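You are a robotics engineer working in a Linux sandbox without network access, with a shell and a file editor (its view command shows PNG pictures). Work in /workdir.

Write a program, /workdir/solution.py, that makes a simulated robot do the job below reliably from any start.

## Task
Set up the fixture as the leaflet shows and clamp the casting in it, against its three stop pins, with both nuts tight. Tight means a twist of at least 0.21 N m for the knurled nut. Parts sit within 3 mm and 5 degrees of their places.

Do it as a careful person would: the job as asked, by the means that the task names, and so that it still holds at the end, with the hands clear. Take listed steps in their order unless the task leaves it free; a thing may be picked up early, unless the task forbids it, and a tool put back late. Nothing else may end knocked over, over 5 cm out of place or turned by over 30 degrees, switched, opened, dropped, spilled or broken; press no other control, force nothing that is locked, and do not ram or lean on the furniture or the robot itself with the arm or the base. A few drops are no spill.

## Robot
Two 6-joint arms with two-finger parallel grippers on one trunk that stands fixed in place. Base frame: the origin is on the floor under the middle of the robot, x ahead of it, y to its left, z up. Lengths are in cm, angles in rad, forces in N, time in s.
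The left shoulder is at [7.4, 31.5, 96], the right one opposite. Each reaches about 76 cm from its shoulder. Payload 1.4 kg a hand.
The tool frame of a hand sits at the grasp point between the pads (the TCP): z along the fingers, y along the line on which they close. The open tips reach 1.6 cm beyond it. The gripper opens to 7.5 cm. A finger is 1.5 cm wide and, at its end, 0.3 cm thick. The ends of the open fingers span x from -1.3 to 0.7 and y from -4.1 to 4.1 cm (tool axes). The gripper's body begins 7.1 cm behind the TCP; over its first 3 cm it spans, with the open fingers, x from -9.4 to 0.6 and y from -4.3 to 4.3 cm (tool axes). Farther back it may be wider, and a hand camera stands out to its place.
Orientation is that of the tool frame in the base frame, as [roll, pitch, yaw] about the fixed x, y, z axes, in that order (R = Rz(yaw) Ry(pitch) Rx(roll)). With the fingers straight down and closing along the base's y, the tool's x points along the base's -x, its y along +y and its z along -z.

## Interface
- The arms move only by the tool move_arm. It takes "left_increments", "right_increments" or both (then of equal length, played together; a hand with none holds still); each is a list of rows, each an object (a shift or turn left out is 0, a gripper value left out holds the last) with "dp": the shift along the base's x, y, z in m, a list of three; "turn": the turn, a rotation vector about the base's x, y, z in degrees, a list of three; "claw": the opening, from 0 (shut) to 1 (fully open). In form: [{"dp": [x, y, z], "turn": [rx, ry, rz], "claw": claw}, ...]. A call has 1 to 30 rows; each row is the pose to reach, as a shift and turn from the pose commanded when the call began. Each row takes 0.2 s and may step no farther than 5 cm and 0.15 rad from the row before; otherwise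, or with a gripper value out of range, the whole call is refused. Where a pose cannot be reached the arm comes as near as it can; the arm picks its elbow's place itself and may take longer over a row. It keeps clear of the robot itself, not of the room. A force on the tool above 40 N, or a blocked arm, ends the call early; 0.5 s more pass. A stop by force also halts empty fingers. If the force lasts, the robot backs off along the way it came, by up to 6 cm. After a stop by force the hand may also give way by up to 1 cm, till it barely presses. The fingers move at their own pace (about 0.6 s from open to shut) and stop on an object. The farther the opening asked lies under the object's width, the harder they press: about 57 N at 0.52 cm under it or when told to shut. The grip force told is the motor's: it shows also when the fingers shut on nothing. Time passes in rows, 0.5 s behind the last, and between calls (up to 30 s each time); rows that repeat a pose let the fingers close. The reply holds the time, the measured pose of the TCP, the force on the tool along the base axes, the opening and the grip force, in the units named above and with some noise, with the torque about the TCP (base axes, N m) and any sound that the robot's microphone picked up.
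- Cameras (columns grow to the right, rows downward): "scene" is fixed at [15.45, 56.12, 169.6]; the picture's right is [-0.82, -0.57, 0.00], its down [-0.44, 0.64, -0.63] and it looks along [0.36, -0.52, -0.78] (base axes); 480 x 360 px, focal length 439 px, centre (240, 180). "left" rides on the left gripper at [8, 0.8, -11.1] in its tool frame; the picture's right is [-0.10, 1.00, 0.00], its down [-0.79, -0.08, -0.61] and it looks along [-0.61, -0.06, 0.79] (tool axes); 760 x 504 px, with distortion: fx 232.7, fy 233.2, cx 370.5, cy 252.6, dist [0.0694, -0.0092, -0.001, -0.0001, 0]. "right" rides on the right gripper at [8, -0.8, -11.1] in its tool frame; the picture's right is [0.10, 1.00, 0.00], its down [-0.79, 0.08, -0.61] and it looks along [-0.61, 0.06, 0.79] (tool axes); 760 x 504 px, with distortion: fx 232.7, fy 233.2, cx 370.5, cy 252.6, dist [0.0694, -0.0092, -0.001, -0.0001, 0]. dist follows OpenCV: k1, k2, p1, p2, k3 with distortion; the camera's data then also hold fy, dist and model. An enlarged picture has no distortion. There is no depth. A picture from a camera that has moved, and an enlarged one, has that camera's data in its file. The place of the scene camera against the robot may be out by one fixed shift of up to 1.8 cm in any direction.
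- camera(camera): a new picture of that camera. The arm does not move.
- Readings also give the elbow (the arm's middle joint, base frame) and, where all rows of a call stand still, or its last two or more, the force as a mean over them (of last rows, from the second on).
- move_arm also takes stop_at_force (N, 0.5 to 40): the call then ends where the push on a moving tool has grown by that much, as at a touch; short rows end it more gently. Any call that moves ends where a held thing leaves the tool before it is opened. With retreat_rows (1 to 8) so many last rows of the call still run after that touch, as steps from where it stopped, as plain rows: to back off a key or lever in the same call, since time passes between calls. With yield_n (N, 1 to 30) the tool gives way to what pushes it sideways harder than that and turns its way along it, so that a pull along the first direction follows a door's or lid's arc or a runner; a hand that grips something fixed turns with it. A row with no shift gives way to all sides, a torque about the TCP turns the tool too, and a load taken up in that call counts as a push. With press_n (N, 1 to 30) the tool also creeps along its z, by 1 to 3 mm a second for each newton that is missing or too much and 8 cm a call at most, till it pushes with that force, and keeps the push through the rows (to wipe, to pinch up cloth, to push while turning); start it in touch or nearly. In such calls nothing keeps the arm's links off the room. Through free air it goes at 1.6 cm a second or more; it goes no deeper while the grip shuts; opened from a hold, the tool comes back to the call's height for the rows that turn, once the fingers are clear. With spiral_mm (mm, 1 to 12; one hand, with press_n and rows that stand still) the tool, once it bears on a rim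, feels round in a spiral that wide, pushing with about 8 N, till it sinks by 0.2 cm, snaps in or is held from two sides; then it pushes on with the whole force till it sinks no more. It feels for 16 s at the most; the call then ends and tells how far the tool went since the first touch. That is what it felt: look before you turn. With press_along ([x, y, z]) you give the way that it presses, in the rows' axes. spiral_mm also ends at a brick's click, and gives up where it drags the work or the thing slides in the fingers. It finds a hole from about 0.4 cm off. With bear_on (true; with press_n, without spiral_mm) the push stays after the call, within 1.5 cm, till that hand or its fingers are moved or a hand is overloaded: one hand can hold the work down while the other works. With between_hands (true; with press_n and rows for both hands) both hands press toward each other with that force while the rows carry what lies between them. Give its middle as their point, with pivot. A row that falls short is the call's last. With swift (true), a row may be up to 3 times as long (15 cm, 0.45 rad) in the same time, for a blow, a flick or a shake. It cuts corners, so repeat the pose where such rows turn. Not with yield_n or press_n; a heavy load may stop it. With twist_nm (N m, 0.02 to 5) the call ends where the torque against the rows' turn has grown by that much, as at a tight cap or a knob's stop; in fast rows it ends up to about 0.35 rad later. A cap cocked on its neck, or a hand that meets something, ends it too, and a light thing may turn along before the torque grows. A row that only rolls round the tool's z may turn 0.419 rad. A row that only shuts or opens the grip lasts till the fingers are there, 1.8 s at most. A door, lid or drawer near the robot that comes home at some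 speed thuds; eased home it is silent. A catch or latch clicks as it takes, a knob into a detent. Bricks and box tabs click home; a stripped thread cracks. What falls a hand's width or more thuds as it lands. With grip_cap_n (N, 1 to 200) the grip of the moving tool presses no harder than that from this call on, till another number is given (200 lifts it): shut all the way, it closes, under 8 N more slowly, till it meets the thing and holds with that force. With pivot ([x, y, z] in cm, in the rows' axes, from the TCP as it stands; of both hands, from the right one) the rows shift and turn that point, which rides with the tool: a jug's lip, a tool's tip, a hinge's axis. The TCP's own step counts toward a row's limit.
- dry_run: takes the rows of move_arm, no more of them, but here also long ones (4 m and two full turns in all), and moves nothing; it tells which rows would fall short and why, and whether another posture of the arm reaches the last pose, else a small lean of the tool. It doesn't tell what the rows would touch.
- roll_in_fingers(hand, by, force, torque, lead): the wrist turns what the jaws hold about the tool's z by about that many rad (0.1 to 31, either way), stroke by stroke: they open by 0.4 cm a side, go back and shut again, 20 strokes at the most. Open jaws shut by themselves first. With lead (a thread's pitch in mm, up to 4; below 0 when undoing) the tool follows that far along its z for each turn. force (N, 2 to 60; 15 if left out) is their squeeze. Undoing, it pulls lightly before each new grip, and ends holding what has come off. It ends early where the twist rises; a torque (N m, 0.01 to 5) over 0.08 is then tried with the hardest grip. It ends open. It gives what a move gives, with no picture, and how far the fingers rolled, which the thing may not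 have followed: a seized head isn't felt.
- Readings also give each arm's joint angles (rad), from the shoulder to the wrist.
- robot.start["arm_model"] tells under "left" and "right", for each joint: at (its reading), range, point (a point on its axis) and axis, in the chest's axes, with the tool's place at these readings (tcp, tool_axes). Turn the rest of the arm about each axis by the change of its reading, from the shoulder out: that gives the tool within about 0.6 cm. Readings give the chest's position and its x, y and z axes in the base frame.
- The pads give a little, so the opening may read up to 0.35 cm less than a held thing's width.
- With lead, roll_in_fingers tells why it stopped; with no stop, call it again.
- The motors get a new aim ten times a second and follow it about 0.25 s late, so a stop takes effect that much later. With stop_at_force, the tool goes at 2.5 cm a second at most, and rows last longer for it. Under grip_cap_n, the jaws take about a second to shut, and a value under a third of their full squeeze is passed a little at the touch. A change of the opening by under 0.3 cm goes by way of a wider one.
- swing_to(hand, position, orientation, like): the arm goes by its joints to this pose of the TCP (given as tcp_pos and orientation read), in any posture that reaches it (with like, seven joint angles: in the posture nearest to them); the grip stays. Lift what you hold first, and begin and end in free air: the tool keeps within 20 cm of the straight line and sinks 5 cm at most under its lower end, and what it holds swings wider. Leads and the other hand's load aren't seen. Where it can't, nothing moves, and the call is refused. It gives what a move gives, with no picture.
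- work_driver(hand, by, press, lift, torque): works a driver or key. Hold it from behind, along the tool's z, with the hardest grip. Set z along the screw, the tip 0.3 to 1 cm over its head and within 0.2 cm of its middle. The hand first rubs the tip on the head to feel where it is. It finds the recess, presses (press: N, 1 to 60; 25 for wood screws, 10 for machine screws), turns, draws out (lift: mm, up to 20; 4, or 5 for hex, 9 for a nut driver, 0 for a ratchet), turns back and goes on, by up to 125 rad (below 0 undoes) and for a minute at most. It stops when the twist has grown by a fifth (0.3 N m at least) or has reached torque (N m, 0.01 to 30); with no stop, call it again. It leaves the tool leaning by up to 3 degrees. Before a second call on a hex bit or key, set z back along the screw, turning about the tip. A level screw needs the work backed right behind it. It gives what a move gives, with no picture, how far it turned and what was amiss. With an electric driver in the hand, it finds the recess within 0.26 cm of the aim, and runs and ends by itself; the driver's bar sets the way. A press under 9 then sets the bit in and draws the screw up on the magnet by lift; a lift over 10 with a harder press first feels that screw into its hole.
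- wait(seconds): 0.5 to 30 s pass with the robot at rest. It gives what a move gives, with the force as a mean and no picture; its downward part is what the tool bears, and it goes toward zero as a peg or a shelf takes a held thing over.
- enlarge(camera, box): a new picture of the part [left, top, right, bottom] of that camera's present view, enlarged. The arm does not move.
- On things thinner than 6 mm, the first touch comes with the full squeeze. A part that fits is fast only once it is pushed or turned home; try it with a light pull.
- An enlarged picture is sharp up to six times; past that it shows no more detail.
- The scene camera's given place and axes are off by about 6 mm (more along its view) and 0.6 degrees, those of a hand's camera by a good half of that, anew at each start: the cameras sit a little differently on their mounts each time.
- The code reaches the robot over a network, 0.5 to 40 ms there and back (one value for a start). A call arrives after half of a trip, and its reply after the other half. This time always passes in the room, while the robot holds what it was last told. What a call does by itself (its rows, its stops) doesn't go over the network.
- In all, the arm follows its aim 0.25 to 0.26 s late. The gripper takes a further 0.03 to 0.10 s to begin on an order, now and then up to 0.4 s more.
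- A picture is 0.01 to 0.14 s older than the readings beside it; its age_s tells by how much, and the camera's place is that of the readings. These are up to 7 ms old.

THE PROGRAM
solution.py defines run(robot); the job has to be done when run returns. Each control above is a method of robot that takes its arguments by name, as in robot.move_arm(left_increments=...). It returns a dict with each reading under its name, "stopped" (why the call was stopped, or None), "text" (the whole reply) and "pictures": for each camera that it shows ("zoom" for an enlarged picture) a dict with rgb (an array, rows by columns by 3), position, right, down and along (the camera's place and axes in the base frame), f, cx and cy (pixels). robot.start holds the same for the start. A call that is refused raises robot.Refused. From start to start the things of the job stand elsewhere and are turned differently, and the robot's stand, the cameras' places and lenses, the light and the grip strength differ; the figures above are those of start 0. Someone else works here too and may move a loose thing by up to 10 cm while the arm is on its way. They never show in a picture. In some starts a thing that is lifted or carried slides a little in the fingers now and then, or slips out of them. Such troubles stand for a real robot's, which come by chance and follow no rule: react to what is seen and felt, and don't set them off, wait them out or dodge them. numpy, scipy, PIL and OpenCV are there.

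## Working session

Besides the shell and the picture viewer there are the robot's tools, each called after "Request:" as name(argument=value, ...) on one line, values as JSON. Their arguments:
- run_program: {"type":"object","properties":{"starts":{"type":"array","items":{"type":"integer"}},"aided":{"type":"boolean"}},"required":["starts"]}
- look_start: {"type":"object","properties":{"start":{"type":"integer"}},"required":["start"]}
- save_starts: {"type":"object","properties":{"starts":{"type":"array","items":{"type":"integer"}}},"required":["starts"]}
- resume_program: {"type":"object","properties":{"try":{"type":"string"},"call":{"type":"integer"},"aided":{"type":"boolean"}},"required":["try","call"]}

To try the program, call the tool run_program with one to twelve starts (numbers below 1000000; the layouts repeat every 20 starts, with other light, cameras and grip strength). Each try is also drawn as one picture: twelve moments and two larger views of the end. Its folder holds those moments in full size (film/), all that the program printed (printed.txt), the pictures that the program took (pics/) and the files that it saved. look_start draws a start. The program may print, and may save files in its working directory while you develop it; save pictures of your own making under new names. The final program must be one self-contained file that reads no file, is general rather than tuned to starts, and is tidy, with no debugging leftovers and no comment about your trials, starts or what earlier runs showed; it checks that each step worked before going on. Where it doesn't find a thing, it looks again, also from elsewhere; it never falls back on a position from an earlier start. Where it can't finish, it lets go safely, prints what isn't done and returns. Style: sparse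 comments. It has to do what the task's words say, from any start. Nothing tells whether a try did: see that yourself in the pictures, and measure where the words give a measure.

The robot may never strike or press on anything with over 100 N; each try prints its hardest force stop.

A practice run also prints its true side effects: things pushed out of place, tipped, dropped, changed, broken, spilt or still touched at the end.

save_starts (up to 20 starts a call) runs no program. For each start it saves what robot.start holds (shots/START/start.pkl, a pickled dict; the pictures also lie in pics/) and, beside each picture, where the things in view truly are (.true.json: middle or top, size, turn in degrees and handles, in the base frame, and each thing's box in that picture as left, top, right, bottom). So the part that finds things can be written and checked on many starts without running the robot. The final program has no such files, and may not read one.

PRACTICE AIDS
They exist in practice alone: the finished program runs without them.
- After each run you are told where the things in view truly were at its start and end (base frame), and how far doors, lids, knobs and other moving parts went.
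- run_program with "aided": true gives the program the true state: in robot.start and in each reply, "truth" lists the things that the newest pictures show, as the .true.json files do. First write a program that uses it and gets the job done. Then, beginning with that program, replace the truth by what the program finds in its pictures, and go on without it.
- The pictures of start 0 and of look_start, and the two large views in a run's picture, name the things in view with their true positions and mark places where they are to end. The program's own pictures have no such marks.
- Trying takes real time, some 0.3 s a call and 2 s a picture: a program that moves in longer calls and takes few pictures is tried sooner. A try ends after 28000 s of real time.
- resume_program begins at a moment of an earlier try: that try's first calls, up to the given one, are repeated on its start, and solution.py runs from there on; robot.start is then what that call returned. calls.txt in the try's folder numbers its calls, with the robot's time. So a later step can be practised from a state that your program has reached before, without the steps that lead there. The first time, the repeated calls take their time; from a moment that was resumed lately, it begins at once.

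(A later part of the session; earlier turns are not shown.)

```bash
cd /workdir; cat src/f_sight.py src/g_hands.py
```

```text
# ---------------------------------------------------------------- what is where

WORKPLACE = vec(48, 0, 76)
VIEWPOINTS = [(42, 27, 96), (44, 14, 94), (40, 38, 94), (49, 22, 93), (35, 20, 96)]


class Cell:
    """The two arms and all that is known about the bench."""

    def __init__(self, robot):
        self.robot = robot
        self.left, self.right = (Arm(robot, side, Pose(-WORKPLACE)) for side in ('left', 'right'))
        self.left.other, self.right.other = self.right, self.left
        self.studs = [Body(STUD, Pose((x, y, 0))) for x, y in STUDS]
        self.bolts = [Body(BOLT, Pose((x, y, 0))) for x, y in BOLTS]
        self.loose, self.placed = [], []

    def bodies(self, *but):
        return [body for body in self.studs + self.bolts + self.placed + self.loose if not any(body is b for b in but)]

    def screens(self, arm, *but):
        """All that can hide something from a hand's camera."""
        if arm.held:
            arm.held.pose = arm.pose * arm.in_hand
        hand = arm.hand()
        hand.solids = hand.solids[:6]
        return [hand] + self.bodies(*but) + [held for held in [arm.held] if held and held not in but]

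    def calibrate(self, arm, view):
        """Finds from the fingers' outlines how the camera sits on the hand."""
        points, tangents = finger_edges(float(arm.read('gripper_width')))
        shifts = np.mgrid[-1:1:0.06, -1:1:0.06, -1.8:1.81:0.15].reshape(3, -1).T
        scores = agreement(view, edge_field(view.tone, 2.5), points, tangents, -shifts @ arm.mount.R.T, arm.mount)

        def model(values, _):
            return points, tangents, arm.mount * Pose(values[:3], rot(values[3:])), None

        fit = fit_edges(view, model, [0.3, 0.3, 0.6] + [0.004] * 3, reaches(7), np.r_[shifts[scores.argmax()], 0, 0, 0])
        if fit.support > 0.6:
            arm.mount = model(fit.values, None)[2]
        view.pose = arm.pose * arm.mount
        return fit.support > 0.6

    def register(self, arm, view, search=False):
        """Corrects the arm's and the view's pose by what the view shows of the plate."""
        camera, screens = arm.pose * arm.mount, self.screens(arm)
        root = np.linalg.cholesky(arm.doubt(camera)[1])
        near = np.clip(view.on_plane(view.size / 2, 0)[0], -12, 12)
        spacing = float(np.clip(6 / view.scale(near), 0.15, 0.4))

        def model(values, frozen):
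            pose = camera.moved(*np.split(root @ values, 2))
            if not frozen:
                points, tangents = PLATE.edges(pose.p, spacing, screens, 0.15)
                curves = [(points[points[:, 2] == 0], tangents[points[:, 2] == 0])]
                for post in self.studs + [thing for thing in self.placed if thing.kind in (PIN, POST)]:
                    points, tangents = post.edges(pose.p, spacing, [s for s in screens if s is not post], 0.1)
                    curves.append((post.pose(points[points[:, 2] > 0.1]), tangents[points[:, 2] > 0.1]))
                frozen = joined(curves)
            return *frozen, pose, frozen

        start = np.zeros(6)
        blur = norm(np.c_[np.eye(3), np.cross(np.eye(3), near - camera.p).T] @ root)
        if search or blur > 0.35:
            view.pose = camera
            rings, pixels = spot_rings(view, spot_plate(view, vec(0, 0, 0), 6, range(-9, 10, 3))[1] if search else Pose())
            if len(rings) > 2:
                start, blur = least_squares(
                    lambda v: np.r_[(view.project(rings, camera.moved(*np.split(root @ v, 2))) - pixels).ravel()
                                    / (0.1 * view.scale(near)), 0.3 * v], start, loss='soft_l1').x, 0.12
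        fit = fit_edges(view, model, np.ones(6), reaches((0.15 + 2 * blur) * view.scale(near)), start, painted=True)
        good = fit.support > 0.55 and fit.count > 40
        if good:
            arm.correct(camera, root @ fit.values, root @ fit.spread @ root.T)
        view.pose = arm.pose * arm.mount
        return good

    def locate(self, arm, view):
        """Registers a view, allowing for more error if need be."""
        for slack in (0, 0.6, 1.5):
            arm.unsettle(slack)
            if self.register(arm, view):
                return True
        return False

    def take_viewpoint(self, arm, number):
        point = arm.base(vec(1, arm.sign, 1) * VIEWPOINTS[number % len(VIEWPOINTS)])
        arm.travel(pinching(point, arm.facing(point), 15), point[2] - 3)

    def view_plate(self, arm, search=False):
        """Looks down on the plate."""
        point = vec(0, 0, 16)
        arm.travel(pinching(point, arm.facing(point) / 2, 25), 15)
        view = arm.look(vec(-2, 0, 0), 26)
        return view if self.register(arm, view, search) or self.register(arm, view, True) else None

    def find_plate(self, arm):
        calibrated, guess = False, arm.base
        for number in range(len(VIEWPOINTS)):
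            arm.base = guess
            self.take_viewpoint(arm, number)
            calibrated = calibrated or self.calibrate(arm, arm.look(arm.pose(0.5 * Z), 6.5))
            score, plate = spot_plate(arm.look(), vec(0, 0, 0), 12, range(-180, 180, 5))
            arm.base = plate.inverse() * arm.base
            if score > 0.25 and calibrated and self.view_plate(arm, search=True):
                return
        raise Trouble(f'the {arm.side} hand does not find the plate')

    def fit_thing(self, arm, view, thing, shift, lift, lean, reach, *but):
        turn = 1e-4 if thing.kind.round else 0.08
        pivot = thing.pose(Z * thing.kind.grip)
        fit = fit_body(view, thing, pivot, np.eye(3), [shift, shift, lift, lean, lean, turn],
                       self.screens(arm, thing, *but) + [box_under(thing.pose.p[2] - 0.2)], reach)
        if not thing.kind.shows_in(view, fit.pose):
            fit.support = 0.0
        return fit

    def scan(self, arm, view, kinds, middle, half):
        """The things of these kinds that a view shows within a square."""
        found, step = [], float(np.clip(2 / view.scale(middle), 0.08, 0.2))
        for kind in kinds:
            for rest in kind.rests:
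                poses = likely_poses(view, kind.solids, vec(*middle[:2], rest), half,
                                     [yawed(turn) for turn in kind.turns], step * max(1, kind.size / 4) ** 0.5,
                                     [box_under(rest - 0.1)])
                tried = []
                for score, pose in poses[:40]:
                    if len(tried) > 5 or any(norm(pose.p - p) < 1 for p in tried) or not kind.shows_in(view, pose):
                        continue
                    tried.append(pose.p)
                    fit = self.fit_thing(arm, view, Thing(kind, pose), 0.3, 0.1, 0.01, 0.25)
                    found.append((fit.support + score, fit.support, Thing(kind, fit.pose)))
        things = []
        for merit, support, thing in sorted(found, key=lambda entry: -entry[0]):
            if merit > 0.95 and not any(thing.overlaps(other, view) for other in things):
                thing.merit, thing.support = merit, support
                things.append(thing)
        return things

    def survey(self, arm, kinds, number=0):
        """Notes the loose things on an arm's side of the plate."""
        self.take_viewpoint(arm, number)
        self.locate(arm, arm.look(vec(0, 0, 0), 20))
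        middle = vec(-2, 30 * arm.sign, -1)
        self.loose = [thing for thing in self.loose if thing.kind not in kinds]
        self.loose += self.scan(arm, arm.look(middle, 21), kinds, middle, 17)

    def find_again(self, arm, thing, within):
        """Measures a loose thing from close by. Tells whether it is still there."""
        kind = thing.kind
        view = arm.look(thing.middle, kind.frame + within + 1.8)
        poses = [thing.pose]
        if within > 0.5:
            poses = [pose for _, pose in likely_poses(view, kind.solids, thing.pose.p, within, [thing.pose.R], 0.08,
                                                      [box_under(thing.pose.p[2] - 0.1)])[:3]]
        fits = [self.fit_thing(arm, view, Thing(kind, pose), 0.5, 0.4, 0.025, 0.25, thing) for pose in poses]
        best = max(fits, key=lambda fit: fit.support, default=None)
        if best is None or best.support < 0.42:
            return False
        thing.pose = best.pose
        return True

    def fit_held(self, arm, view, search=False):
        """Measures how the held thing sits in the fingers. A search also finds it after a slide."""
        thing, tool = arm.held, arm.pose
        thing.pose = tool * arm.in_hand
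        screens, pinch = self.screens(arm, thing), tool(PINCH)
        sag = 0.06 if thing.kind.weight else 0.015

        def fitted(pose, loose):
            return fit_body(view, Body(thing.solids, pose), pinch, tool.R,
                            [0.1 * loose, 0.07, 0.1 * loose, sag, 0.03 * loose, sag], screens, 0.1 + 0.08 * loose)

        ray = unit(pinch - view.pose.p)
        best = max((fitted(thing.pose.moved(depth * ray), 1) for depth in ((0, -0.35, 0.35) if search else (0,))),
                   key=lambda fit: fit.support)
        if search and best.support < 0.85 or best.support < 0.45:
            field = edge_field(view.tone, max(0.05 * view.scale(pinch), 0.7))
            shifts = np.mgrid[-1.2:1.21:0.08, 0:1, -1.2:1.21:0.08].reshape(3, -1).T @ tool.R.T
            guesses = []
            for turn in np.radians(range(-24, 25, 6)):
                pose = thing.pose.turned_about(pinch, tool.R[:, 1] * turn)
                points, tangents = Body(thing.solids, pose).edges(view.pose.p, thing.kind.size / 25, screens[:1])
                scores = agreement(view, field, pose(points), tangents @ pose.R.T, shifts)
                guesses.append((scores.max(), pose.moved(shifts[scores.argmax()])))
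            for _, pose in sorted(guesses, key=lambda guess: -guess[0])[:2]:
                fit = fitted(pose, 3)
                fit.support -= 0.08
                best = max(best, fit, key=lambda fit: fit.support)
        if best.support > 0.45:
            thing.pose, arm.in_hand = best.pose, tool.inverse() * best.pose
        return best.support > 0.45


def box_under(height):
    return Body([box((-90, -90, height - 5), (90, 90, height))], Pose())
# ---------------------------------------------------------------- picking and placing

CARRY = 13.0
FINE = np.r_[0.055, 0.055, 0.12, np.radians([1.3, 1.3, 1.3])]
ROUGH = np.r_[0.1, 0.1, 0.07, np.radians([1.2, 1.2, 1.5])]
SEARCH = [(0, 0), (0, 0), (0, 0), (0.17, 0), (-0.17, 0), (0, 0.17), (0, -0.17), (0, 0), (0.3, 0), (-0.3, 0)]


class Stance:
    """How the hand stands at a thing: the fingers' heading and tilt, and how wide they open."""

    def __init__(self, heading, tilt, opening, merit):
        self.heading, self.tilt, self.opening, self.merit = heading, tilt, opening, merit


class Handler(Cell):
    def obstacles(self, point, *but):
        return np.vstack([body.wires() for body in self.bodies(*but) if norm(body.pose.p - point) < 24] + [point - 50 * Z])

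    def stance(self, arm, thing, pose, headings, tilt, obstacles):
        """The stance at a thing's pose that leaves the most reach, room and sight."""
        kind, options = thing.kind, []
        point = pose(Z * kind.grip)
        angles = arm.solve(pinching(point, arm.facing(point), 40))[0]
        for heading in headings:
            tool = pinching(point, heading, tilt)
            low, miss = arm.solve(tool, angles)
            if miss < 0.05:
                high, miss = arm.solve(tool.moved(4 * Z), low)
                low[2] = min(low[2], high[2])
            merit = -5 * miss - 0.003 * abs(wrap(heading - arm.facing(point))) - 2 * max(0, 0.85 - low[2])
            if miss > 0.2:
                options.append(Stance(heading, tilt, kind.width + 1.2, merit - 1))
                continue
            eye = (tool.moved(1.5 * Z) * arm.mount).p
            near = pose(np.c_[circle(0, 0, 0.6, 6), np.zeros(6)])
            merit -= 0.5 * max([body.hides(near, eye, 0).mean() for body in self.bodies(thing)
                                if body.distance(pose.p) > 0.6], default=0)
            room = {spare: min(arm.hand(tool, min(kind.width + spare, OPENING)).distance(obstacles).min(), 0.8)
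                    for spare in (0, 1.2, 2.0)}
            spare = 2.0 if room[2.0] > 0.6 else 1.2
            options.append(Stance(heading, tilt, min(kind.width + spare, OPENING), merit + min(room[0], room[spare])))
        return max(options, key=lambda stance: stance.merit)

    def plan(self, arm, thing, seat, flip=0):
        """The stances at a thing and at its seat. They share their tilt."""
        ends, plans = [], []
        for pose in (thing.pose, seat):
            headings = arm.facing(pose.p) + np.arange(-45, 46, 15) if thing.kind.round else [wrap(pose.yaw + flip)]
            ends.append((pose, headings, self.obstacles(pose.p, thing)))
        for tilt in range(8, 45, 3):
            plans.append([self.stance(arm, thing, pose, headings, tilt, obstacles) for pose, headings, obstacles in ends])
            if min(stance.merit for stance in plans[-1]) > 0.68:
                break
        return max(plans, key=lambda plan: min(stance.merit for stance in plan) - 0.003 * plan[0].tilt)

    def pick(self, arm, thing, stance):
        kind, yaw = thing.kind, thing.pose.yaw

        def grasp(lift):
            turn = 0 if kind.round else wrap(thing.pose.yaw - yaw)
            return pinching(thing.pose(Z * kind.grip) + lift * Z, stance.heading + turn, stance.tilt)

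        arm.travel(grasp(kind.high - kind.grip + 2.5), CARRY, stance.opening)
        if not self.find_again(arm, thing, 1.8):
            return False
        over = grasp(kind.high - kind.grip + 0.7)
        arm.drive(arm.line(over) + arm.line(grasp(0.6), 0.8, arm.solve(over)[0]))
        if not self.find_again(arm, thing, 0.4):
            return False
        arm.settle(grasp(0), PINCH, ROUGH)
        in_hand = arm.pose.inverse() * thing.pose
        if abs(arm.grip(0) - kind.width + 0.15) > 0.5:
            arm.grip(stance.opening)
            return False
        self.loose.remove(thing)
        arm.held, arm.in_hand, arm.load = thing, in_hand.moved(-Y * in_hand(Z * kind.grip)[1]), kind.weight
        arm.go(arm.pose.moved(2.5 * Z), 0.7, touching=True)
        return True

    def carrying(self, arm, seat, stance):
        """The tool's pose that has the held thing at a seat."""
        if not arm.held.kind.round:
            return seat * arm.in_hand.inverse()
        axes = attitude(stance.heading, stance.tilt)
        axes = rot(np.cross(axes @ arm.in_hand.R[:, 2], Z)) @ axes
        return Pose(seat.p - axes @ arm.in_hand.p, axes)

    def watch(self, arm, margin=3.5, search=False):
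        """Measures the plate and the held thing in one picture."""
        thing = arm.held
        thing.pose = arm.pose * arm.in_hand
        view = arm.look(thing.middle - 0.5 * Z, thing.kind.frame + margin)
        seen = self.locate(arm, view)
        return self.fit_held(arm, view, search) and seen

    def bring(self, arm, seat, stance, lift):
        arm.travel(self.carrying(arm, seat.moved(lift * Z), stance), CARRY)
        self.watch(arm, 9, search=True)

    def line_up(self, arm, pose, stance):
        """Brings the held thing to a pose, by eye."""
        for _ in range(4):
            seen = self.watch(arm)
            goal, tip = self.carrying(arm, pose, stance), arm.in_hand(Z * arm.held.kind.low)
            near = norm(arm.miss(goal, tip)[:3]) < 0.3
            arm.settle(goal, tip, FINE)
            if seen and near:
                return

    def lift_of(self, arm, seat):
        return (arm.pose * arm.in_hand).p[2] - seat.p[2]

    def sink(self, arm, seat, stance, entry):
        """Presses the held thing toward its seat for as long as it goes. Gives the height that is left."""
        lift = self.lift_of(arm, seat)
        for _ in range(4):
            if lift < 0.2:
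                break
            push = arm.in_hand(Z * arm.held.kind.low), -1.5 * Z
            arm.go(self.carrying(arm, seat.moved((0.1 if lift < entry - 0.5 else lift - 0.15) * Z), stance), 0.6, push=push)
            if self.lift_of(arm, seat) > max(lift - 0.4, 0.2):
                arm.wiggle(push, 0.7)
            before, lift = lift, self.lift_of(arm, seat)
            if lift > before - 0.15:
                break
        return lift

    def enter(self, arm, seat, stance, entry):
        """Gets the held thing into its hole or onto its stud, which it meets at the entry's height over the seat."""
        self.bring(arm, seat, stance, entry + 2.2)
        bias = np.zeros(3)
        for offset in SEARCH:
            aim = seat.moved(bias + yawed(stance.heading) @ vec(*offset, 0))
            arm.go(self.carrying(arm, aim.moved((entry + 0.45) * Z), stance), 0.6, touching=True)
            self.line_up(arm, aim.moved((entry + 0.3) * Z), stance)
            arm.go(self.carrying(arm, aim.moved((entry - 0.2) * Z), stance), 0.3, touching=True)
            self.sink(arm, aim, stance, entry)
            arm.relax()
            seen, lift = self.watch(arm), self.lift_of(arm, seat)
            if lift < min(entry - 0.45, 0.8):
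                return
            if seen and lift > entry - 0.45:
                # It stands on the rim, so its height is known, and with that its distance from the camera.
                ray = unit((arm.pose * arm.in_hand)(Z * arm.held.kind.low) - (arm.pose * arm.mount).p)
                bias = ray / min(ray[2], -0.5) * np.clip(lift - entry + 0.05, -0.15, 0.15)
        raise Trouble(f'the {arm.held.kind.name} does not go into its place')

    def let_go(self, arm, stance):
        thing, arm.load = arm.held, 0.0
        arm.relax()
        thing.pose, arm.held = arm.pose * arm.in_hand, None
        arm.grip(stance.opening)
        arm.go(arm.pose.moved(max(thing.kind.high - thing.kind.grip + 1, 2.5) * Z), 0.8)
        return thing

    def inspect(self, arm, thing, seat, lifts=(0, 0.5, 1.0)):
        """Measures a thing that was put at a seat. Tells whether it is there or just above."""
        view = arm.look(Body(thing.solids, seat).corners().mean(0), thing.kind.frame + 5)
        thing.pose = seat
        self.placed.append(thing)
        self.locate(arm, view)
        self.placed.remove(thing)
        fits = [self.fit_thing(arm, view, Thing(thing.kind, seat.moved(lift * Z)), 0.1, 0.25, 0.02, 0.25)
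                for lift in lifts]
        best = max(fits, key=lambda fit: fit.support - 0.1 * abs(fit.pose.p[2] - seat.p[2]))
        thing.pose = best.pose
        return best.support > 0.5
```

```bash
cd /workdir; cat src/h_job.py; cat dev/h.py dev/x6.py dev/x9.py dev/mk.sh
```

```text
# ---------------------------------------------------------------- the job

CASTING_SEAT = Pose(BOSS + vec(0.085, -0.08, PAD.high))
STRAP_HEIGHT = PAD.high + CASTING.solids[0].high
WASHER_HEIGHT = STRAP_HEIGHT + STRAP.high
NUT_HEIGHT = WASHER_HEIGHT + WASHER.high
STAGE = vec(-9.0, -6.0, 0)
THREAD_START = STUD_TOP - 0.8
PITCH = 0.125
TWISTS = [0.35, 0.35]


class Job(Handler):
    def park(self, arm):
        self.take_viewpoint(arm, 0)

    def next_of(self, arm, kind):
        for number in range(len(VIEWPOINTS) + 1):
            things = [thing for thing in self.loose if thing.kind is kind]
            if things:
                return min(things, key=lambda thing: (round(thing.pose.p[0] / 4), abs(thing.pose.p[1])))
            self.survey(arm, SUPPLY[arm.side], number)
        raise Trouble(f'no {kind.name} is found')

    def fetch(self, arm, kind, seat):
        """Takes a part of a kind. Gives the stance for its seat."""
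        for attempt in range(5):
            thing = self.next_of(arm, kind)
            first, last = self.plan(arm, thing, seat)
            if self.pick(arm, thing, first):
                return last
            self.survey(arm, SUPPLY[arm.side], attempt)
        raise Trouble(f'no {kind.name} can be taken')

    def insert(self, arm, seat, stance, entry):
        self.enter(arm, seat, stance, entry)
        thing = self.let_go(arm, stance)
        self.inspect(arm, thing, seat)
        thing.pose = seat
        self.placed.append(thing)

    def set_part(self, kind, seat, entry):
        self.insert(self.left, seat, self.fetch(self.left, kind, seat), entry)

    def set_casting(self):
        arm, clear = self.right, CASTING_SEAT.moved(vec(-0.65, 0.7, 0))
        stance = self.fetch(arm, CASTING, clear)
        self.bring(arm, clear, stance, 7.0)
        grip = arm.in_hand(Z * CASTING.grip)
        for lift in (3.3, 0.6):
            goal = self.carrying(arm, clear.moved(lift * Z), stance)
            arm.go(goal, 0.7)
            self.watch(arm, 9)
            arm.settle(self.carrying(arm, clear.moved(lift * Z), stance), grip, 2 * ROUGH)
        arm.go(self.carrying(arm, clear, stance), 0.4, touching=True)
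        arm.load = 0.0
        for force in (vec(4, -4, -1, 0, 0, -15), vec(8, -8, -1, 0, 0, -25)):
            arm.go(self.carrying(arm, CASTING_SEAT, stance), 0.3, push=(grip, force))
            self.watch(arm, 9)
        thing = self.let_go(arm, stance)
        self.inspect(arm, thing, CASTING_SEAT)
        self.placed.append(thing)

    def set_strap(self, x, y):
        """The right hand lays the strap on the plate, where the left one can take it the right way round."""
        flip = 0 if x > 0 else 180
        arm, stage = self.right, Pose(STAGE, yawed(110 if flip else -50))
        stance = self.fetch(arm, STRAP, stage)
        self.bring(arm, stage, stance, 2.2)
        arm.go(self.carrying(arm, stage.moved(0.5 * Z), stance), 0.6)
        arm.settle(self.carrying(arm, stage.moved(0.4 * Z), stance), PINCH, 2 * ROUGH)
        arm.go(self.carrying(arm, stage.moved(0.05 * Z), stance), 0.6, push=(PINCH, -0.5 * Z))
        thing = self.let_go(arm, stance)
        self.loose.append(thing)
        self.park(arm)
        arm, seat = self.left, Pose((x, y, STRAP_HEIGHT), yawed(flip))
        first, last = self.plan(arm, thing, seat, flip)
        if not self.pick(arm, thing, first):
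            raise Trouble('pick failed')
        self.insert(arm, seat, last, STUD_RIM - STRAP_HEIGHT)

    def plan_strokes(self, arm, stud):
        """The tilt at which the hand swings widest about a stud, and the headings at the swing's ends."""
        low, high = (stud + Z * (height + NUT.grip) for height in (NUT_HEIGHT, STUD_TOP))
        obstacles, facing, plans = self.obstacles(stud), arm.facing(stud), []
        for tilt in range(11, 45, 3):
            ends = []
            for way in (1, -1):
                angles, end = arm.solve(pinching(high, facing, 40))[0], facing
                for heading in facing + way * np.arange(10, 71, 5):
                    angles, miss = arm.solve(pinching(high, heading, tilt), angles)
                    if miss > 0.05 or arm.hand(pinching(low, heading, tilt), NUT.width + 1.6).distance(obstacles).min() < 0.5:
                        break
                    end = heading
                ends.append(end)
            plans.append((ends[0] - ends[1] - 0.1 * tilt, tilt, *ends))
        return max(plans)[1:]

    def turn_nut(self, arm, stud, degrees, step, **options):
        """Turns the hand clockwise about a stud, following the thread."""
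        start = arm.pose
        return arm.follow([start.turned_about(stud, -np.radians(angle) * Z).moved(-angle / 360 * PITCH * Z)
                           for angle in np.linspace(0, degrees, 2 + int(degrees / step))[1:]], touching=True, **options)

    def start_nut(self, arm, stud, tilt):
        seat, stance = Pose(stud + THREAD_START * Z), Stance(arm.facing(stud) + 5, tilt, NUT.width + 1.6, 0)
        nut = self.next_of(arm, NUT)
        headings = arm.facing(nut.pose.p) + np.arange(-45, 46, 15)
        if not self.pick(arm, nut, self.stance(arm, nut, nut.pose, headings, tilt, self.obstacles(nut.pose.p, nut))):
            raise Trouble('pick failed')
        self.enter(arm, seat, stance, STUD_RIM - THREAD_START)
        nut.pose, arm.held = seat, None
        self.placed.append(nut)
        return nut

    def swing_back(self, arm, nut, heading, tilt):
        """Opens the fingers and swings them round the nut to a heading."""
        now = bearing(-arm.pose.R[:, 0])
        return arm.follow([pinching(nut.pose(NUT.grip * Z), angle, tilt)
                           for angle in np.linspace(now, heading, 2 + int(abs(heading - now) / 8))],
                          opening=NUT.width + 1.6, grip_cap_n=200)

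    def measure_nut(self, arm, nut):
        seat = nut.pose
        self.placed.remove(nut)
        seen = self.inspect(arm, nut, seat, (0, -0.3, 0.3))
        nut.pose = seat.moved((nut.pose.p[2] - seat.p[2]) * Z * seen)
        self.placed.append(nut)
        return seen

    def set_nut(self, x, y):
        arm, stud = self.left, vec(x, y, 0)
        tilt, first, last = self.plan_strokes(arm, stud)
        dbg('STROKES', tilt, first, last)
        nut = self.start_nut(arm, stud, tilt)
        for stroke in range(45):
            if stroke % 4 == 0:
                self.swing_back(arm, nut, arm.facing(stud) + 5, tilt)
                self.measure_nut(arm, nut)
            self.swing_back(arm, nut, first, tilt)
            dbg('  back', arm.miss(pinching(nut.pose(NUT.grip * Z), first, tilt), PINCH) * D, arm.twist(stud))
            done = self.turn_nut(arm, stud, first - last, 8, opening=0, grip_cap_n=14, twist_nm=0.3, push=(PINCH, -1.0 * Z))
            turned = first - bearing(-arm.pose.R[:, 0])
            dbg('  stroke', stroke, nut.pose.p[2], done, turned, arm.twist(stud), arm.read('finger_force'), arm.read('gripper_width'),
                arm.read('wrist_force'), arm.reading['t'])
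            nut.pose = nut.pose.moved(-turned / 360 * PITCH * Z)
            if arm.read('gripper_width') < NUT.width - 0.9:
                raise Trouble('nut gone')
            if not done:
                break
        for twist in TWISTS:
            self.swing_back(arm, nut, arm.facing(stud) + 15, tilt)
            self.measure_nut(arm, nut)
            arm.settle(pinching(nut.pose(NUT.grip * Z), arm.facing(stud) + 15, tilt), PINCH, 2 * ROUGH)
            arm.grip(0)
            start = bearing(-arm.pose.R[:, 0])
            dbg('  before', arm.twist(stud), arm.read('torque'))
            done = self.turn_nut(arm, stud, 36, 1.3, twist_nm=twist)
            dbg('  tighten', twist, done, start - bearing(-arm.pose.R[:, 0]), arm.twist(stud), arm.read('torque'), arm.read('wrist_force'), arm.reading['text'][:300])
        arm.grip(NUT.width + 1.6)
        arm.go(arm.pose.moved(3 * Z), 0.8)
        self.measure_nut(arm, nut)

    def work(self):
        for arm in (self.right, self.left):
            self.park(arm)
        for arm in (self.right, self.left):
            self.find_plate(arm)
            self.survey(arm, SUPPLY[arm.side])
        for kind in (PAD, PIN, POST):
            for x, y in HOLES[kind.name]:
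                self.set_part(kind, Pose((x, y, 0)), SPIGOT)
        self.park(self.left)
        self.set_casting()
        for x, y in STUDS:
            self.park(self.left)
            self.set_strap(x, y)
        for x, y in STUDS:
            self.set_part(WASHER, Pose((x, y, WASHER_HEIGHT)), STUD_RIM - WASHER_HEIGHT)
        for x, y in STUDS:
            self.set_nut(x, y)
        self.park(self.left)


SUPPLY = {'left': [PAD, PIN, POST, WASHER, NUT], 'right': [CASTING, STRAP]}


def run(robot):
    Job(robot).work()
import pickle,time,os,sys,traceback
np.set_printoptions(precision=2,suppress=True,linewidth=250,floatmode="fixed",sign=" ")
D=vec(1,1,1,57.3,57.3,57.3)
class DBG: n=0;log=[];f=None;dir='.';draw=True;truth={};k=0
def dbg(*a):
    if DBG.f is None: DBG.f=open(DBG.dir+'/dbg.txt','w')
    print('%03d'%DBG.n,*[round(float(x),2) if isinstance(x,(float,np.floating)) else x for x in a],file=DBG.f,flush=True)
class Logged:
    def __init__(s,r): s.r=r;s.start=DBG.start=pickle.load(open(RESUME,'rb'))['start'] if RESUME else dict(r.start);s.Refused=getattr(r,'Refused',Exception)
    def __getattr__(s,name):
        def call(**k):
            r=getattr(s.r,name)(**k);DBG.n+=1
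            DBG.log.append((name,k,{a:({c:{x:y for x,y in p.items() if x!='rgb'} for c,p in b.items()} if a=='pictures' else b) for a,b in r.items()}))
            if r.get('stopped'): dbg('STOPPED',r['stopped'])
            t=r.get('text','')
            for w in ('reach','sound','heard','clear of','thud','click'):
                if w in t: dbg('TEXT',[l for l in t.split('\n') if w in l][0][:260]);break
            return r
        return call
def _draw(view,pts,tag,col=(255,0,255)):
    if not DBG.draw: return
    if getattr(view,'im',None) is None: view.im=view.rgb.copy();view.n=DBG.n
    for p in view.project(pts):
        if np.abs(p).max()<5000: cv2.circle(view.im,(int(round(p[0]*8)),int(round(p[1]*8))),6,col,-1,cv2.LINE_AA,3)
    cv2.imwrite(DBG.dir+'/o_%03d.jpg'%view.n,view.im[...,::-1],[1,88])
_fe=fit_edges
def fit_edges(view,model,*a,**k):
    f=_fe(view,model,*a,**k);DBG.fit=f;DBG.model=model;return f
def _last(view,col):
    P,_,c,_=DBG.model(DBG.fit.values,None);p=view.pose;view.pose=c;_draw(view,P,'',col);view.pose=p
def hook(cls,name):
    def deco(g):
        f=getattr(cls,name,None)
        if f: setattr(cls,name,lambda *a,**k:g(f,*a,**k))
    return deco
@hook(Cell,'register')
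def _(f,c,arm,view,*a,**k):
    p=arm.pose;r=f(c,arm,view,*a,**k);dbg(' reg',arm.side[0],r,DBG.fit.support,DBG.fit.count,p.to(arm.pose)*D);_last(view,(0,255,0));return r
@hook(Cell,'calibrate')
def _(f,c,arm,view,*a,**k):
    p=arm.mount;r=f(c,arm,view,*a,**k);dbg(' cal',arm.side[0],r,DBG.fit.support,DBG.fit.count,p.to(arm.mount)*D);_last(view,(0,255,255));return r
@hook(Cell,'scan')
def _(f,c,arm,view,*a,**k):
    t=time.time();r=f(c,arm,view,*a,**k);dbg(' scan',time.time()-t,'; '.join('%s %s %.0f s%.2f m%.2f'%(x.kind.name,x.pose.p,x.pose.yaw,x.support,x.merit) for x in r))
    for x in r: _draw(view,x.pose(x.edges(view.pose.p,.15)[0]),'')
    return r
_fb=fit_body
def fit_body(view,body,*a,**k):
    f=_fb(view,body,*a,**k);DBG.fits.append((f,DBG.model,f.support));return f
DBG.fits=[]
def _chosen(view,pose,col=(255,0,255)):
    s=' '.join('%.2f%s'%(x[2],'*' if x[0].pose is pose else '') for x in DBG.fits)
    for f,m,_ in DBG.fits:
        if f.pose is pose: DBG.fit,DBG.model=f,m;_last(view,col)
    return s
@hook(Cell,'find_again')
def _(f,c,arm,thing,*a,**k):
    DBG.fits=[];p=thing.pose;r=f(c,arm,thing,*a,**k);dbg(' again',thing.kind.name,r,_chosen(DBG.view,thing.pose),p.to(thing.pose)*D);return r
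@hook(Cell,'fit_held')
def _(f,c,arm,view,*a,**k):
    DBG.fits=[];p=arm.in_hand;r=f(c,arm,view,*a,**k);dbg(' held',r,_chosen(view,arm.held.pose),p.to(arm.in_hand)*D,'at',arm.held.pose(Z*arm.held.kind.low),arm.held.pose.lean,arm.held.pose.yaw);return r
@hook(Handler,'inspect')
def _(f,c,arm,thing,seat,*a,**k):
    DBG.fits=[];r=f(c,arm,thing,seat,*a,**k);dbg('INSPECT',thing.kind.name,r,_chosen(DBG.view,thing.pose),seat.to(thing.pose)*D);return r
@hook(Handler,'plan')
def _(f,c,arm,thing,seat,*a,**k):
    t=time.time();r=f(c,arm,thing,seat,*a,**k);dbg('PLAN',thing.kind.name,thing.pose.p,seat.p,*['h%.0f t%.0f o%.1f m%.2f'%(s.heading,s.tilt,s.opening,s.merit) for s in r],time.time()-t);return r
@hook(Handler,'lift_of')
def _(f,c,arm,seat):
    r=f(c,arm,seat);dbg('  lift',r,((arm.pose*arm.in_hand)(Z*arm.held.kind.low)-seat.p)[:2]);return r
KINDS={k.name:k for k in (PAD,PIN,POST,WASHER,NUT,STRAP,CASTING)}
def _pack(v):
    if isinstance(v,Thing): return ('T',v.kind.name,v.pose.p,v.pose.R)
    if isinstance(v,Pose): return ('P',v.p,v.R)
    if isinstance(v,list): return [_pack(x) for x in v]
    return v
def _unpack(v):
    if isinstance(v,tuple) and v[0]=='T': return Thing(KINDS[v[1]],Pose(*v[2:]))
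    if isinstance(v,tuple) and v[0]=='P': return Pose(*v[1:])
    if isinstance(v,list): return [_unpack(x) for x in v]
    return v
def checkpoint(c):
    st={'n':DBG.n,'start':DBG.start,'cell':{k:_pack(v) for k,v in vars(c).items() if k not in('robot','left','right','studs','bolts')}}
    for a in (c.left,c.right):
        st[a.side]={k:_pack(v) for k,v in vars(a).items() if k not in('robot','chain','friction','casing','lens')};st[a.side+'f']=vars(a.friction)
        st[a.side]['reading']={k:v for k,v in a.reading.items() if k!='pictures'}
    pickle.dump(st,open(DBG.dir+'/ck_%03d.pkl'%DBG.n,'wb'));dbg('CHECKPOINT')
RESUME=None
def resume(c):
    if not RESUME: return False
    st=pickle.load(open(RESUME,'rb'));DBG.n=st['n']
    for k,v in st['cell'].items(): setattr(c,k,_unpack(v))
    for a in (c.left,c.right):
        for k,v in st[a.side].items(): setattr(a,k,_unpack(v))
        vars(a.friction).update(st[a.side+'f'])
    return True
@hook(Arm,'look')
def _(f,arm,*a,**k):
    DBG.view=f(arm,*a,**k);return DBG.view
@hook(Arm,'nudge')
def _(f,arm,goal,pt,*a,**k):
    p=arm.pose;r=f(arm,goal,pt,*a,**k);dbg('  nudge',goal(pt)-p(pt),'->',goal(pt)-arm.pose(pt),(arm.pose.to(goal)*D)[3:].round(1));return r
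@hook(Arm,'go')
def _(f,arm,goal,*a,**k):
    r=f(arm,goal,*a,**k);dbg('  go',arm.pose.to(goal)*D,'F',arm.read('wrist_force'));return r
@hook(Arm,'grip')
def _(f,arm,o,*a,**k):
    p=arm.pose;r=f(arm,o,*a,**k);dbg('  grip',o,r,arm.read('finger_force'),p.to(arm.pose)*D);return r
_run=run
def run(robot):
    try: _run(Logged(robot))
    finally: pickle.dump((({k:v for k,v in DBG.start.items()}),DBG.log),open(DBG.dir+'/log.pkl','wb'))
DBG.views={}
@hook(Arm,'look')
def _(f,arm,*a,**k):
    v=f(arm,*a,**k)
    if os.environ.get('KEEP'): DBG.views[DBG.n]=(v,arm)
    return v
@hook(Arm,'travel')
def _(f,arm,goal,*a,**k):
    r=f(arm,goal,*a,**k);dbg('  travel',arm.side[0],arm.pose.to(goal)*D,'elb',arm.motors[2],'fr',np.degrees(arm.friction.state[:,0]),np.degrees(arm.friction.state[:,1]));return r
def _skip(name):
    @hook(Job,name)
    def _(f,c,*a,**k):
        try: f(c,*a,**k)
        except Trouble as e:
            dbg('TROUBLE',name,e);print('TROUBLE',name,e)
            for arm in (c.left,c.right):
                if arm.held or arm.pose.p[2]<15:
                    arm.held,arm.load=None,0.0
                    arm.grip(5)
                    c.park(arm)
                    arm.look();arm.look(vec(3,20*arm.sign,0),22)
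for n in ('set_part','set_casting','set_strap','set_nut'): _skip(n)
def station(c):
    arm=c.right
    arm.travel(pinching(vec(-3,-22,16),55,50),CARRY)
    c.locate(arm,arm.look(vec(0,0,2),18))
@hook(Handler,'line_up')
def _(f,c,arm,*a,**k):
    f(c,arm,*a,**k)
    if WIT: c.watch(arm);c.right.look(arm.held.middle-1.5*Z,4);dbg('WITNESS',arm.held.kind.name,list(arm.in_hand.p),list(rotvec(arm.in_hand.R)))
WIT=True
def work(c):
    arm=c.left
    for a in (c.right,c.left): c.park(a)
    c.find_plate(c.right);c.park(c.right)
    c.find_plate(arm);c.survey(arm,[PAD,PIN,POST,WASHER,NUT])
    station(c)
    if int(c.robot.start['left_tcp_pos'][0]*100)%2==0:
        c.set_nut(*STUDS[0])
        TWISTS[:]=[.35,.35,.6,.9,1.3]
        c.set_nut(*STUDS[1])
    else:
        for kind,k in ((PAD,0),(PAD,2),(PIN,1),(PIN,0),(POST,0),(POST,1)): c.set_part(kind,Pose((*HOLES[kind.name][k],0)),SPIGOT)
        for x,y in STUDS: c.set_part(WASHER,Pose((x,y,WASHER_HEIGHT)),STUD_RIM-WASHER_HEIGHT)
    c.park(arm)
Job.work=work
#!/bin/bash
# mk.sh [extra files]: builds solution.py
cd /workdir; for f in src/*.py "$@"; do cat $f; echo; echo; done > solution.py
```

```bash
cd /workdir; grep -E "tighten|before|STOPPED|stroke|STROKES" runs/025_start7/dbg.txt | cut -c1-170 | tail -75; cat runs/025_start7/printed.txt | tail; ls runs/025_start7 | grep -v "^o_"
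```

```text
117   stroke 27 4.65 True 109.32 0.37 12.1 2.83 [-12.40   1.30  -0.30] 373.1
121   stroke 28 4.76 True 109.79 0.26 12.1 2.89 [-8.00 -0.50  0.10] 387.7
123   stroke 29 4.72 True 109.9 0.24 11.1 2.88 [-8.90  0.00  0.70] 399.6
125   stroke 30 4.69 True 109.5 0.31 13.0 2.89 [-8.90 -0.90 -0.80] 412.1
127   stroke 31 4.65 True 109.77 0.19 12.8 2.88 [-7.10 -0.50 -0.60] 424.5
131   stroke 32 4.76 True 109.16 0.23 12.3 2.89 [-8.00  0.20  0.50] 439.6
133   stroke 33 4.72 True 109.71 0.21 11.6 2.89 [-9.50 -0.70  0.40] 453.0
135   stroke 34 4.69 True 109.61 0.27 11.1 2.91 [-9.40 -0.50  0.00] 465.5
137 STOPPED stopped in row 10 (left hand): the torque grew by the amount asked; the commanded pose is now the measured one
137   stroke 35 4.65 False 55.21 -0.18 15.3 2.92 [ 1.90 -0.80  0.20] 475.2
140   before -0.24 [-0.27 -0.10 -0.21]
141   tighten 0.35 True 33.33 0.3 [-0.06 -0.01  0.27] [-5.60 -1.00  0.00] t: 489.9
144   before -0.29 [-0.27 -0.16 -0.27]
145 STOPPED stopped in row 15 (left hand): the torque grew by the amount asked; the commanded pose is now the measured one
145   tighten 0.35 False 13.0 -0.02 [-0.03  0.03 -0.02] [ 1.10 -0.10 -0.40] t: 501.4
148 STROKES 11 35.6 -104.4
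174   stroke 0 5.52 True 139.75 0.08 13.6 2.93 [-6.50  4.20  0.10] 545.9
176   stroke 1 5.48 True 139.6 0.12 14.0 2.85 [-5.60  3.60  0.50] 557.4
178   stroke 2 5.43 True 140.03 0.09 10.0 2.93 [-4.60  3.40  0.90] 568.4
180   stroke 3 5.38 True 139.54 0.08 14.0 2.91 [-2.90  2.10  1.20] 580.1
184   stroke 4 5.43 True 139.72 0.03 12.8 2.83 [ 0.30 -0.50  0.60] 593.5
186   stroke 5 5.38 True 139.37 0.08 14.7 2.93 [-4.00  3.50  0.70] 604.6
188   stroke 6 5.33 True 139.58 0.06 12.5 2.91 [ 2.60 -1.00  1.90] 616.0
190   stroke 7 5.28 True 139.46 0.09 14.2 2.89 [-4.70  3.60 -0.60] 627.1
194   stroke 8 5.13 True 139.77 0.12 9.1 2.95 [-1.40  1.20  1.30] 640.2
196   stroke 9 5.08 True 139.5 0.09 14.5 2.86 [-4.00  2.00  0.10] 651.5
198   stroke 10 5.03 True 139.36 0.09 14.4 2.91 [-3.20  3.40  0.60] 662.6
200   stroke 11 4.98 True 139.86 0.01 14.9 2.96 [ 0.20  0.10  1.60] 673.4
204   stroke 12 4.99 True 139.41 0.07 13.6 2.88 [ 1.40 -1.30  2.60] 686.8
206   stroke 13 4.94 True 139.62 0.07 14.0 2.91 [-7.40  5.70 -0.40] 697.9
208   stroke 14 4.89 True 139.68 0.06 14.4 2.94 [-4.30  2.60  0.60] 708.9
210   stroke 15 4.84 True 138.78 0.27 15.1 2.93 [-3.30  1.00  0.50] 721.2
214   stroke 16 4.76 True 138.08 0.27 15.0 2.94 [-4.00  2.30  1.20] 736.3
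216   stroke 17 4.71 True 138.3 0.3 14.3 2.92 [-2.20  1.80  0.80] 749.4
218   stroke 18 4.66 True 138.39 0.25 15.4 2.92 [-4.80  3.30  0.50] 762.8
220   stroke 19 4.61 True 138.42 0.27 14.3 2.93 [-2.50  1.20  0.80] 776.7
224   stroke 20 4.76 True 137.99 0.27 15.6 2.92 [-5.90  3.30  0.10] 791.9
226   stroke 21 4.71 True 138.71 0.26 14.8 2.95 [-4.30  3.60  0.40] 805.0
228   stroke 22 4.66 True 138.5 0.28 15.7 2.94 [-3.50  2.90  1.00] 818.9
230   stroke 23 4.62 True 138.28 0.24 15.1 2.94 [-5.10  4.20  0.10] 832.8
234   stroke 24 4.76 True 138.36 0.25 14.4 2.91 [-2.50  1.10  1.00] 848.1
236   stroke 25 4.72 True 138.58 0.23 12.8 2.94 [-3.30  1.80  0.60] 861.2
238   stroke 26 4.67 True 138.82 0.28 15.4 2.92 [-2.00  1.10  0.90] 874.5
240   stroke 27 4.62 True 138.1 0.26 14.5 2.92 [-1.10  1.50  1.00] 888.0
244   stroke 28 4.78 True 138.26 0.22 14.8 2.92 [-2.20  2.90  0.30] 903.5
246   stroke 29 4.74 True 138.48 0.27 14.7 2.94 [-6.30  5.20 -0.30] 916.6
248   stroke 30 4.69 True 137.68 0.25 14.8 2.89 [ 0.50 -0.30  2.70] 929.6
250   stroke 31 4.64 True 138.55 0.25 13.6 2.91 [-5.80  4.50  0.70] 942.8
254   stroke 32 4.75 True 138.29 0.23 14.3 2.92 [-4.20  2.90 -0.40] 958.6
256   stroke 33 4.7 True 138.7 0.25 14.1 2.95 [ 0.00  0.50  0.50] 971.8
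258   stroke 34 4.65 True 138.53 0.25 13.2 2.95 [-2.10  0.90  1.70] 984.7
260   stroke 35 4.6 True 138.51 0.26 12.8 2.93 [-4.70  3.20  0.00] 998.0
264   stroke 36 4.76 True 138.3 0.26 13.2 2.93 [-3.50  3.40  0.10] 1013.5
266   stroke 37 4.71 True 138.41 0.32 14.9 2.92 [-2.80  2.20  1.70] 1026.6
268   stroke 38 4.67 True 138.17 0.27 15.3 2.94 [-2.20  2.10  1.00] 1040.2
270   stroke 39 4.62 True 138.34 0.28 14.7 2.97 [-3.70  3.50  0.10] 1054.3
274   stroke 40 4.78 True 138.6 0.22 14.1 2.94 [-3.50  3.00  1.20] 1069.8
276   stroke 41 4.73 True 138.49 0.25 15.4 2.95 [-3.20  2.50  0.20] 1082.9
278   stroke 42 4.68 True 138.65 0.26 15.0 2.92 [-3.90  2.80  0.90] 1096.4
280   stroke 43 4.63 True 138.0 0.23 14.7 2.92 [-3.50  1.60  1.20] 1109.5
284   stroke 44 4.77 True 138.52 0.26 14.6 2.91 [-2.30  1.50  1.60] 1125.7
287   before -0.06 [-0.04 -0.06 -0.06]
288 STOPPED stopped in row 4 (left hand): the torque grew by the amount asked; the commanded pose is now the measured one
288   tighten 0.35 False -0.01 0.0 [ 0.04 -0.02  0.00] [-0.20 -0.10 -0.60] t: 1133.3
291   before 0.01 [-0.09  0.00  0.01]
292 STOPPED stopped in row 4 (left hand): the torque grew by the amount asked; the commanded pose is now the measured one
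292   tighten 0.35 False 0.12 -0.02 [-0.03 -0.10 -0.02] [-0.10 -0.30  0.50] t: 1138.8
296   before -0.06 [ 0.04  0.04 -0.06]
297 STOPPED stopped in row 16 (left hand): the torque grew by the amount asked; the commanded pose is now the measured one
297   tighten 0.6 False 14.77 0.05 [-0.03  0.05  0.05] [ 0.00  0.20  0.20] t: 1149.8
300   before -0.1 [-0.06 -0.03 -0.10]
301 STOPPED stopped in row 18 (left hand): the torque grew by the amount asked; the commanded pose is now the measured one
301   tighten 0.9 False 16.36 -0.03 [ 0.03  0.04 -0.03] [-0.10  0.60  0.60] t: 1161.5
304   before -0.04 [ 0.07  0.02 -0.04]
305   tighten 1.3 True 32.66 0.65 [ 0.11 -0.06  0.65] [ 2.30 -1.90  1.10] t: 1175.2
calls.txt
dbg.txt
film
film.png
log.pkl
pics
printed.txt
solution.py
```

```bash
cd /workdir; grep -E "PLAN|lift|INSPECT|WITNESS|TROUBLE" runs/025_start10/dbg.txt | cut -c1-190
```

```text
020 PLAN rest pad [ 1.30 22.76 -0.00] [ 3.90  3.50  0.00] h-9 t32 o3.8 m0.80 h-13 t32 o3.8 m0.75 2.99
035 WITNESS rest pad [np.float64(0.3894304122751877), np.float64(0.01661762251198695), np.float64(1.748412668659984)] [np.float64(-0.18958991282620755), np.float64(-2.5461139529025996), np.f
036   lift 1.02 [-0.01  0.06]
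037   lift 0.59 [-0.04  0.04]
037   lift 0.59 [-0.04  0.04]
038   lift -0.06 [-0.05 -0.00]
038   lift -0.06 [-0.05 -0.00]
040   lift 0.03 [-0.04  0.05]
044 INSPECT rest pad True 0.79* 0.53 0.41 [ 0.01  0.01 -0.04 -0.08 -0.60  0.00]
044 PLAN rest pad [  1.31  31.77   0.00] [-3.90  3.50  0.00] h2 t11 o3.8 m0.80 h-17 t11 o3.8 m0.75 1.05
063 WITNESS rest pad [np.float64(0.14917777031015156), np.float64(-0.022668801203017175), np.float64(2.2227798220059873)] [np.float64(0.05298476163534961), np.float64(-2.9018063314312665), n
064   lift 1.22 [ 0.10  0.14]
065   lift 1.18 [ 0.09  0.13]
066   lift 1.12 [ 0.06  0.14]
068   lift 1.27 [ 0.18  0.08]
079 WITNESS rest pad [np.float64(0.1487578971503032), np.float64(-0.02048726513351351), np.float64(2.223291880902915)] [np.float64(0.052028303611757774), np.float64(-2.9025999883995808), np.
080   lift 1.23 [ 0.19  0.04]
081   lift 1.09 [ 0.07  0.05]
082   lift 0.53 [ 0.03 -0.01]
083   lift -0.13 [-0.00  0.03]
083   lift -0.13 [-0.00  0.03]
085   lift -0.12 [ 0.10 -0.08]
089 INSPECT rest pad True 0.89* 0.87 0.26 [-0.03 -0.02 -0.02 -0.19 -0.99 -0.00]
089 PLAN stop pin [ 1.30 18.25 -0.01] [ 5.79  7.20  0.00] h-14 t29 o3.4 m0.80 h-38 t29 o3.4 m0.75 3.22
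106 WITNESS stop pin [np.float64(1.2340823052206944), np.float64(-0.015083966574113816), np.float64(3.282833892378745)] [np.float64(-0.31670746221165086), np.float64(-2.5887246245718285), np
107   lift 1.25 [-0.03  0.04]
108   lift 0.76 [-0.07  0.03]
108   lift 0.76 [-0.07  0.03]
109   lift -0.11 [-0.03 -0.01]
109   lift -0.11 [-0.03 -0.01]
111   lift 0.0 [ 0.05 -0.05]
115 INSPECT stop pin True 0.92* 0.62 0.56 [ 0.03 -0.04 -0.00 -0.34 -0.24 -0.00]
115 PLAN stop pin [ 6.80 18.25 -0.01] [ 5.79 -5.50  0.00] h-12 t41 o3.4 m0.80 h-49 t41 o3.4 m0.74 2.88
140 WITNESS stop pin [np.float64(1.5789063162773473), np.float64(0.022741096601292754), np.float64(2.9913001821689456)] [np.float64(-0.25024615944432055), np.float64(-2.3925642488459986), np
141   lift 1.54 [ 0.39 -0.07]
142   lift 1.42 [ 0.35 -0.06]
143   lift 1.34 [ 0.35 -0.13]
144   lift 1.41 [ 0.33 -0.12]
145   lift 1.4 [ 0.44 -0.20]
147   lift 1.45 [ 0.46 -0.27]
157 WITNESS stop pin [np.float64(1.5777322491432093), np.float64(0.015792187566766924), np.float64(2.9861897711361687)] [np.float64(-0.2510016369510116), np.float64(-2.3913837605028556), np.
158   lift 1.13 [-0.04 -0.00]
159   lift 0.54 [-0.00 -0.01]
159   lift 0.54 [-0.00 -0.01]
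160   lift -0.1 [ 0.05 -0.03]
160   lift -0.1 [ 0.05 -0.03]
162   lift 0.0 [-0.03  0.08]
166 INSPECT stop pin True 0.88* 0.61 0.54 [ 0.02 -0.03  0.02 -0.30 -0.07 -0.00]
166 PLAN heel post [ 1.34 27.26 -0.02] [ 9.80  3.50  0.00] h-3 t41 o3.8 m0.80 h-10 t41 o3.8 m-0.19 4.55
180 WITNESS heel post [np.float64(1.1188377720771738), np.float64(-0.010650136656784603), np.float64(2.4953425325828937)] [np.float64(-0.07151594636875025), np.float64(-2.388680134212208), n
181   lift 1.3 [-0.04 -0.05]
182   lift 0.81 [-0.04  0.03]
182   lift 0.81 [-0.04  0.03]
183   lift -0.04 [-0.05  0.03]
183   lift -0.04 [-0.05  0.03]
185   lift 0.03 [-0.12  0.00]
189 INSPECT heel post True 0.76* 0.41 0.34 [-0.01 -0.01 -0.03 -0.08  0.09 -0.00]
189 PLAN heel post [ 6.83 22.74 -0.00] [-9.80  3.50  0.00] h-8 t32 o3.8 m0.80 h-6 t32 o3.8 m0.71 3.53
204 WITNESS heel post [np.float64(0.8157408478952677), np.float64(-0.012188328747290367), np.float64(2.654508350451933)] [np.float64(-0.1677212432474755), np.float64(-2.523911849351004), np.
205   lift 1.33 [ 0.16 -0.01]
206   lift 1.12 [ 0.01  0.02]
207   lift 0.93 [-0.03 -0.03]
208   lift 0.54 [-0.01 -0.04]
209   lift 0.37 [-0.05 -0.10]
210   lift 0.22 [-0.02 -0.06]
211   lift 0.21 [-0.01 -0.08]
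212   lift 0.2 [ 0.01 -0.06]
212   lift 0.2 [ 0.01 -0.06]
214   lift 0.22 [ 0.06 -0.02]
218 INSPECT heel post True 0.80* 0.64 0.49 [-0.01 -0.00 -0.02 -0.01  0.43 -0.00]
218 PLAN washer [ 1.42 39.50 -0.19] [ 7.00  3.50  4.16] h11 t35 o4.3 m0.80 h-26 t35 o4.3 m0.76 3.49
235 WITNESS washer [np.float64(0.23919922280362016), np.float64(0.003073266554288523), np.float64(1.6201961350712977)] [np.float64(0.25376081840411974), np.float64(-2.5234753317895002), np.f
236   lift 1.83 [ 0.00  0.05]
237   lift 1.22 [-0.14  0.08]
237   lift 1.22 [-0.14  0.08]
238   lift -0.34 [-0.11  0.13]
238   lift -0.34 [-0.11  0.13]
240   lift -0.32 [-0.11  0.07]
244 INSPECT washer False 0.24 0.28* 0.29 [-0.04 -0.06  0.44  0.14 -0.37 -0.00]
244 PLAN washer [ 6.61 39.49 -0.19] [-7.00  3.50  4.16] h10 t20 o4.3 m0.80 h-34 t20 o4.3 m0.76 1.63
264 WITNESS washer [np.float64(0.3351310263894449), np.float64(-0.006081909739927727), np.float64(1.6638704456296445)] [np.float64(0.23752895491044781), np.float64(-2.779959603647021), np.fl
265   lift 1.8 [-0.04 -0.02]
266   lift 1.25 [-0.08 -0.00]
266   lift 1.25 [-0.08 -0.00]
267   lift -0.3 [-0.07 -0.01]
267   lift -0.3 [-0.07 -0.01]
269   lift -0.25 [-0.02  0.03]
273 INSPECT washer False 0.13* 0.14 0.17 [-0.01 -0.05  0.14  0.02 -0.08  0.00]
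```

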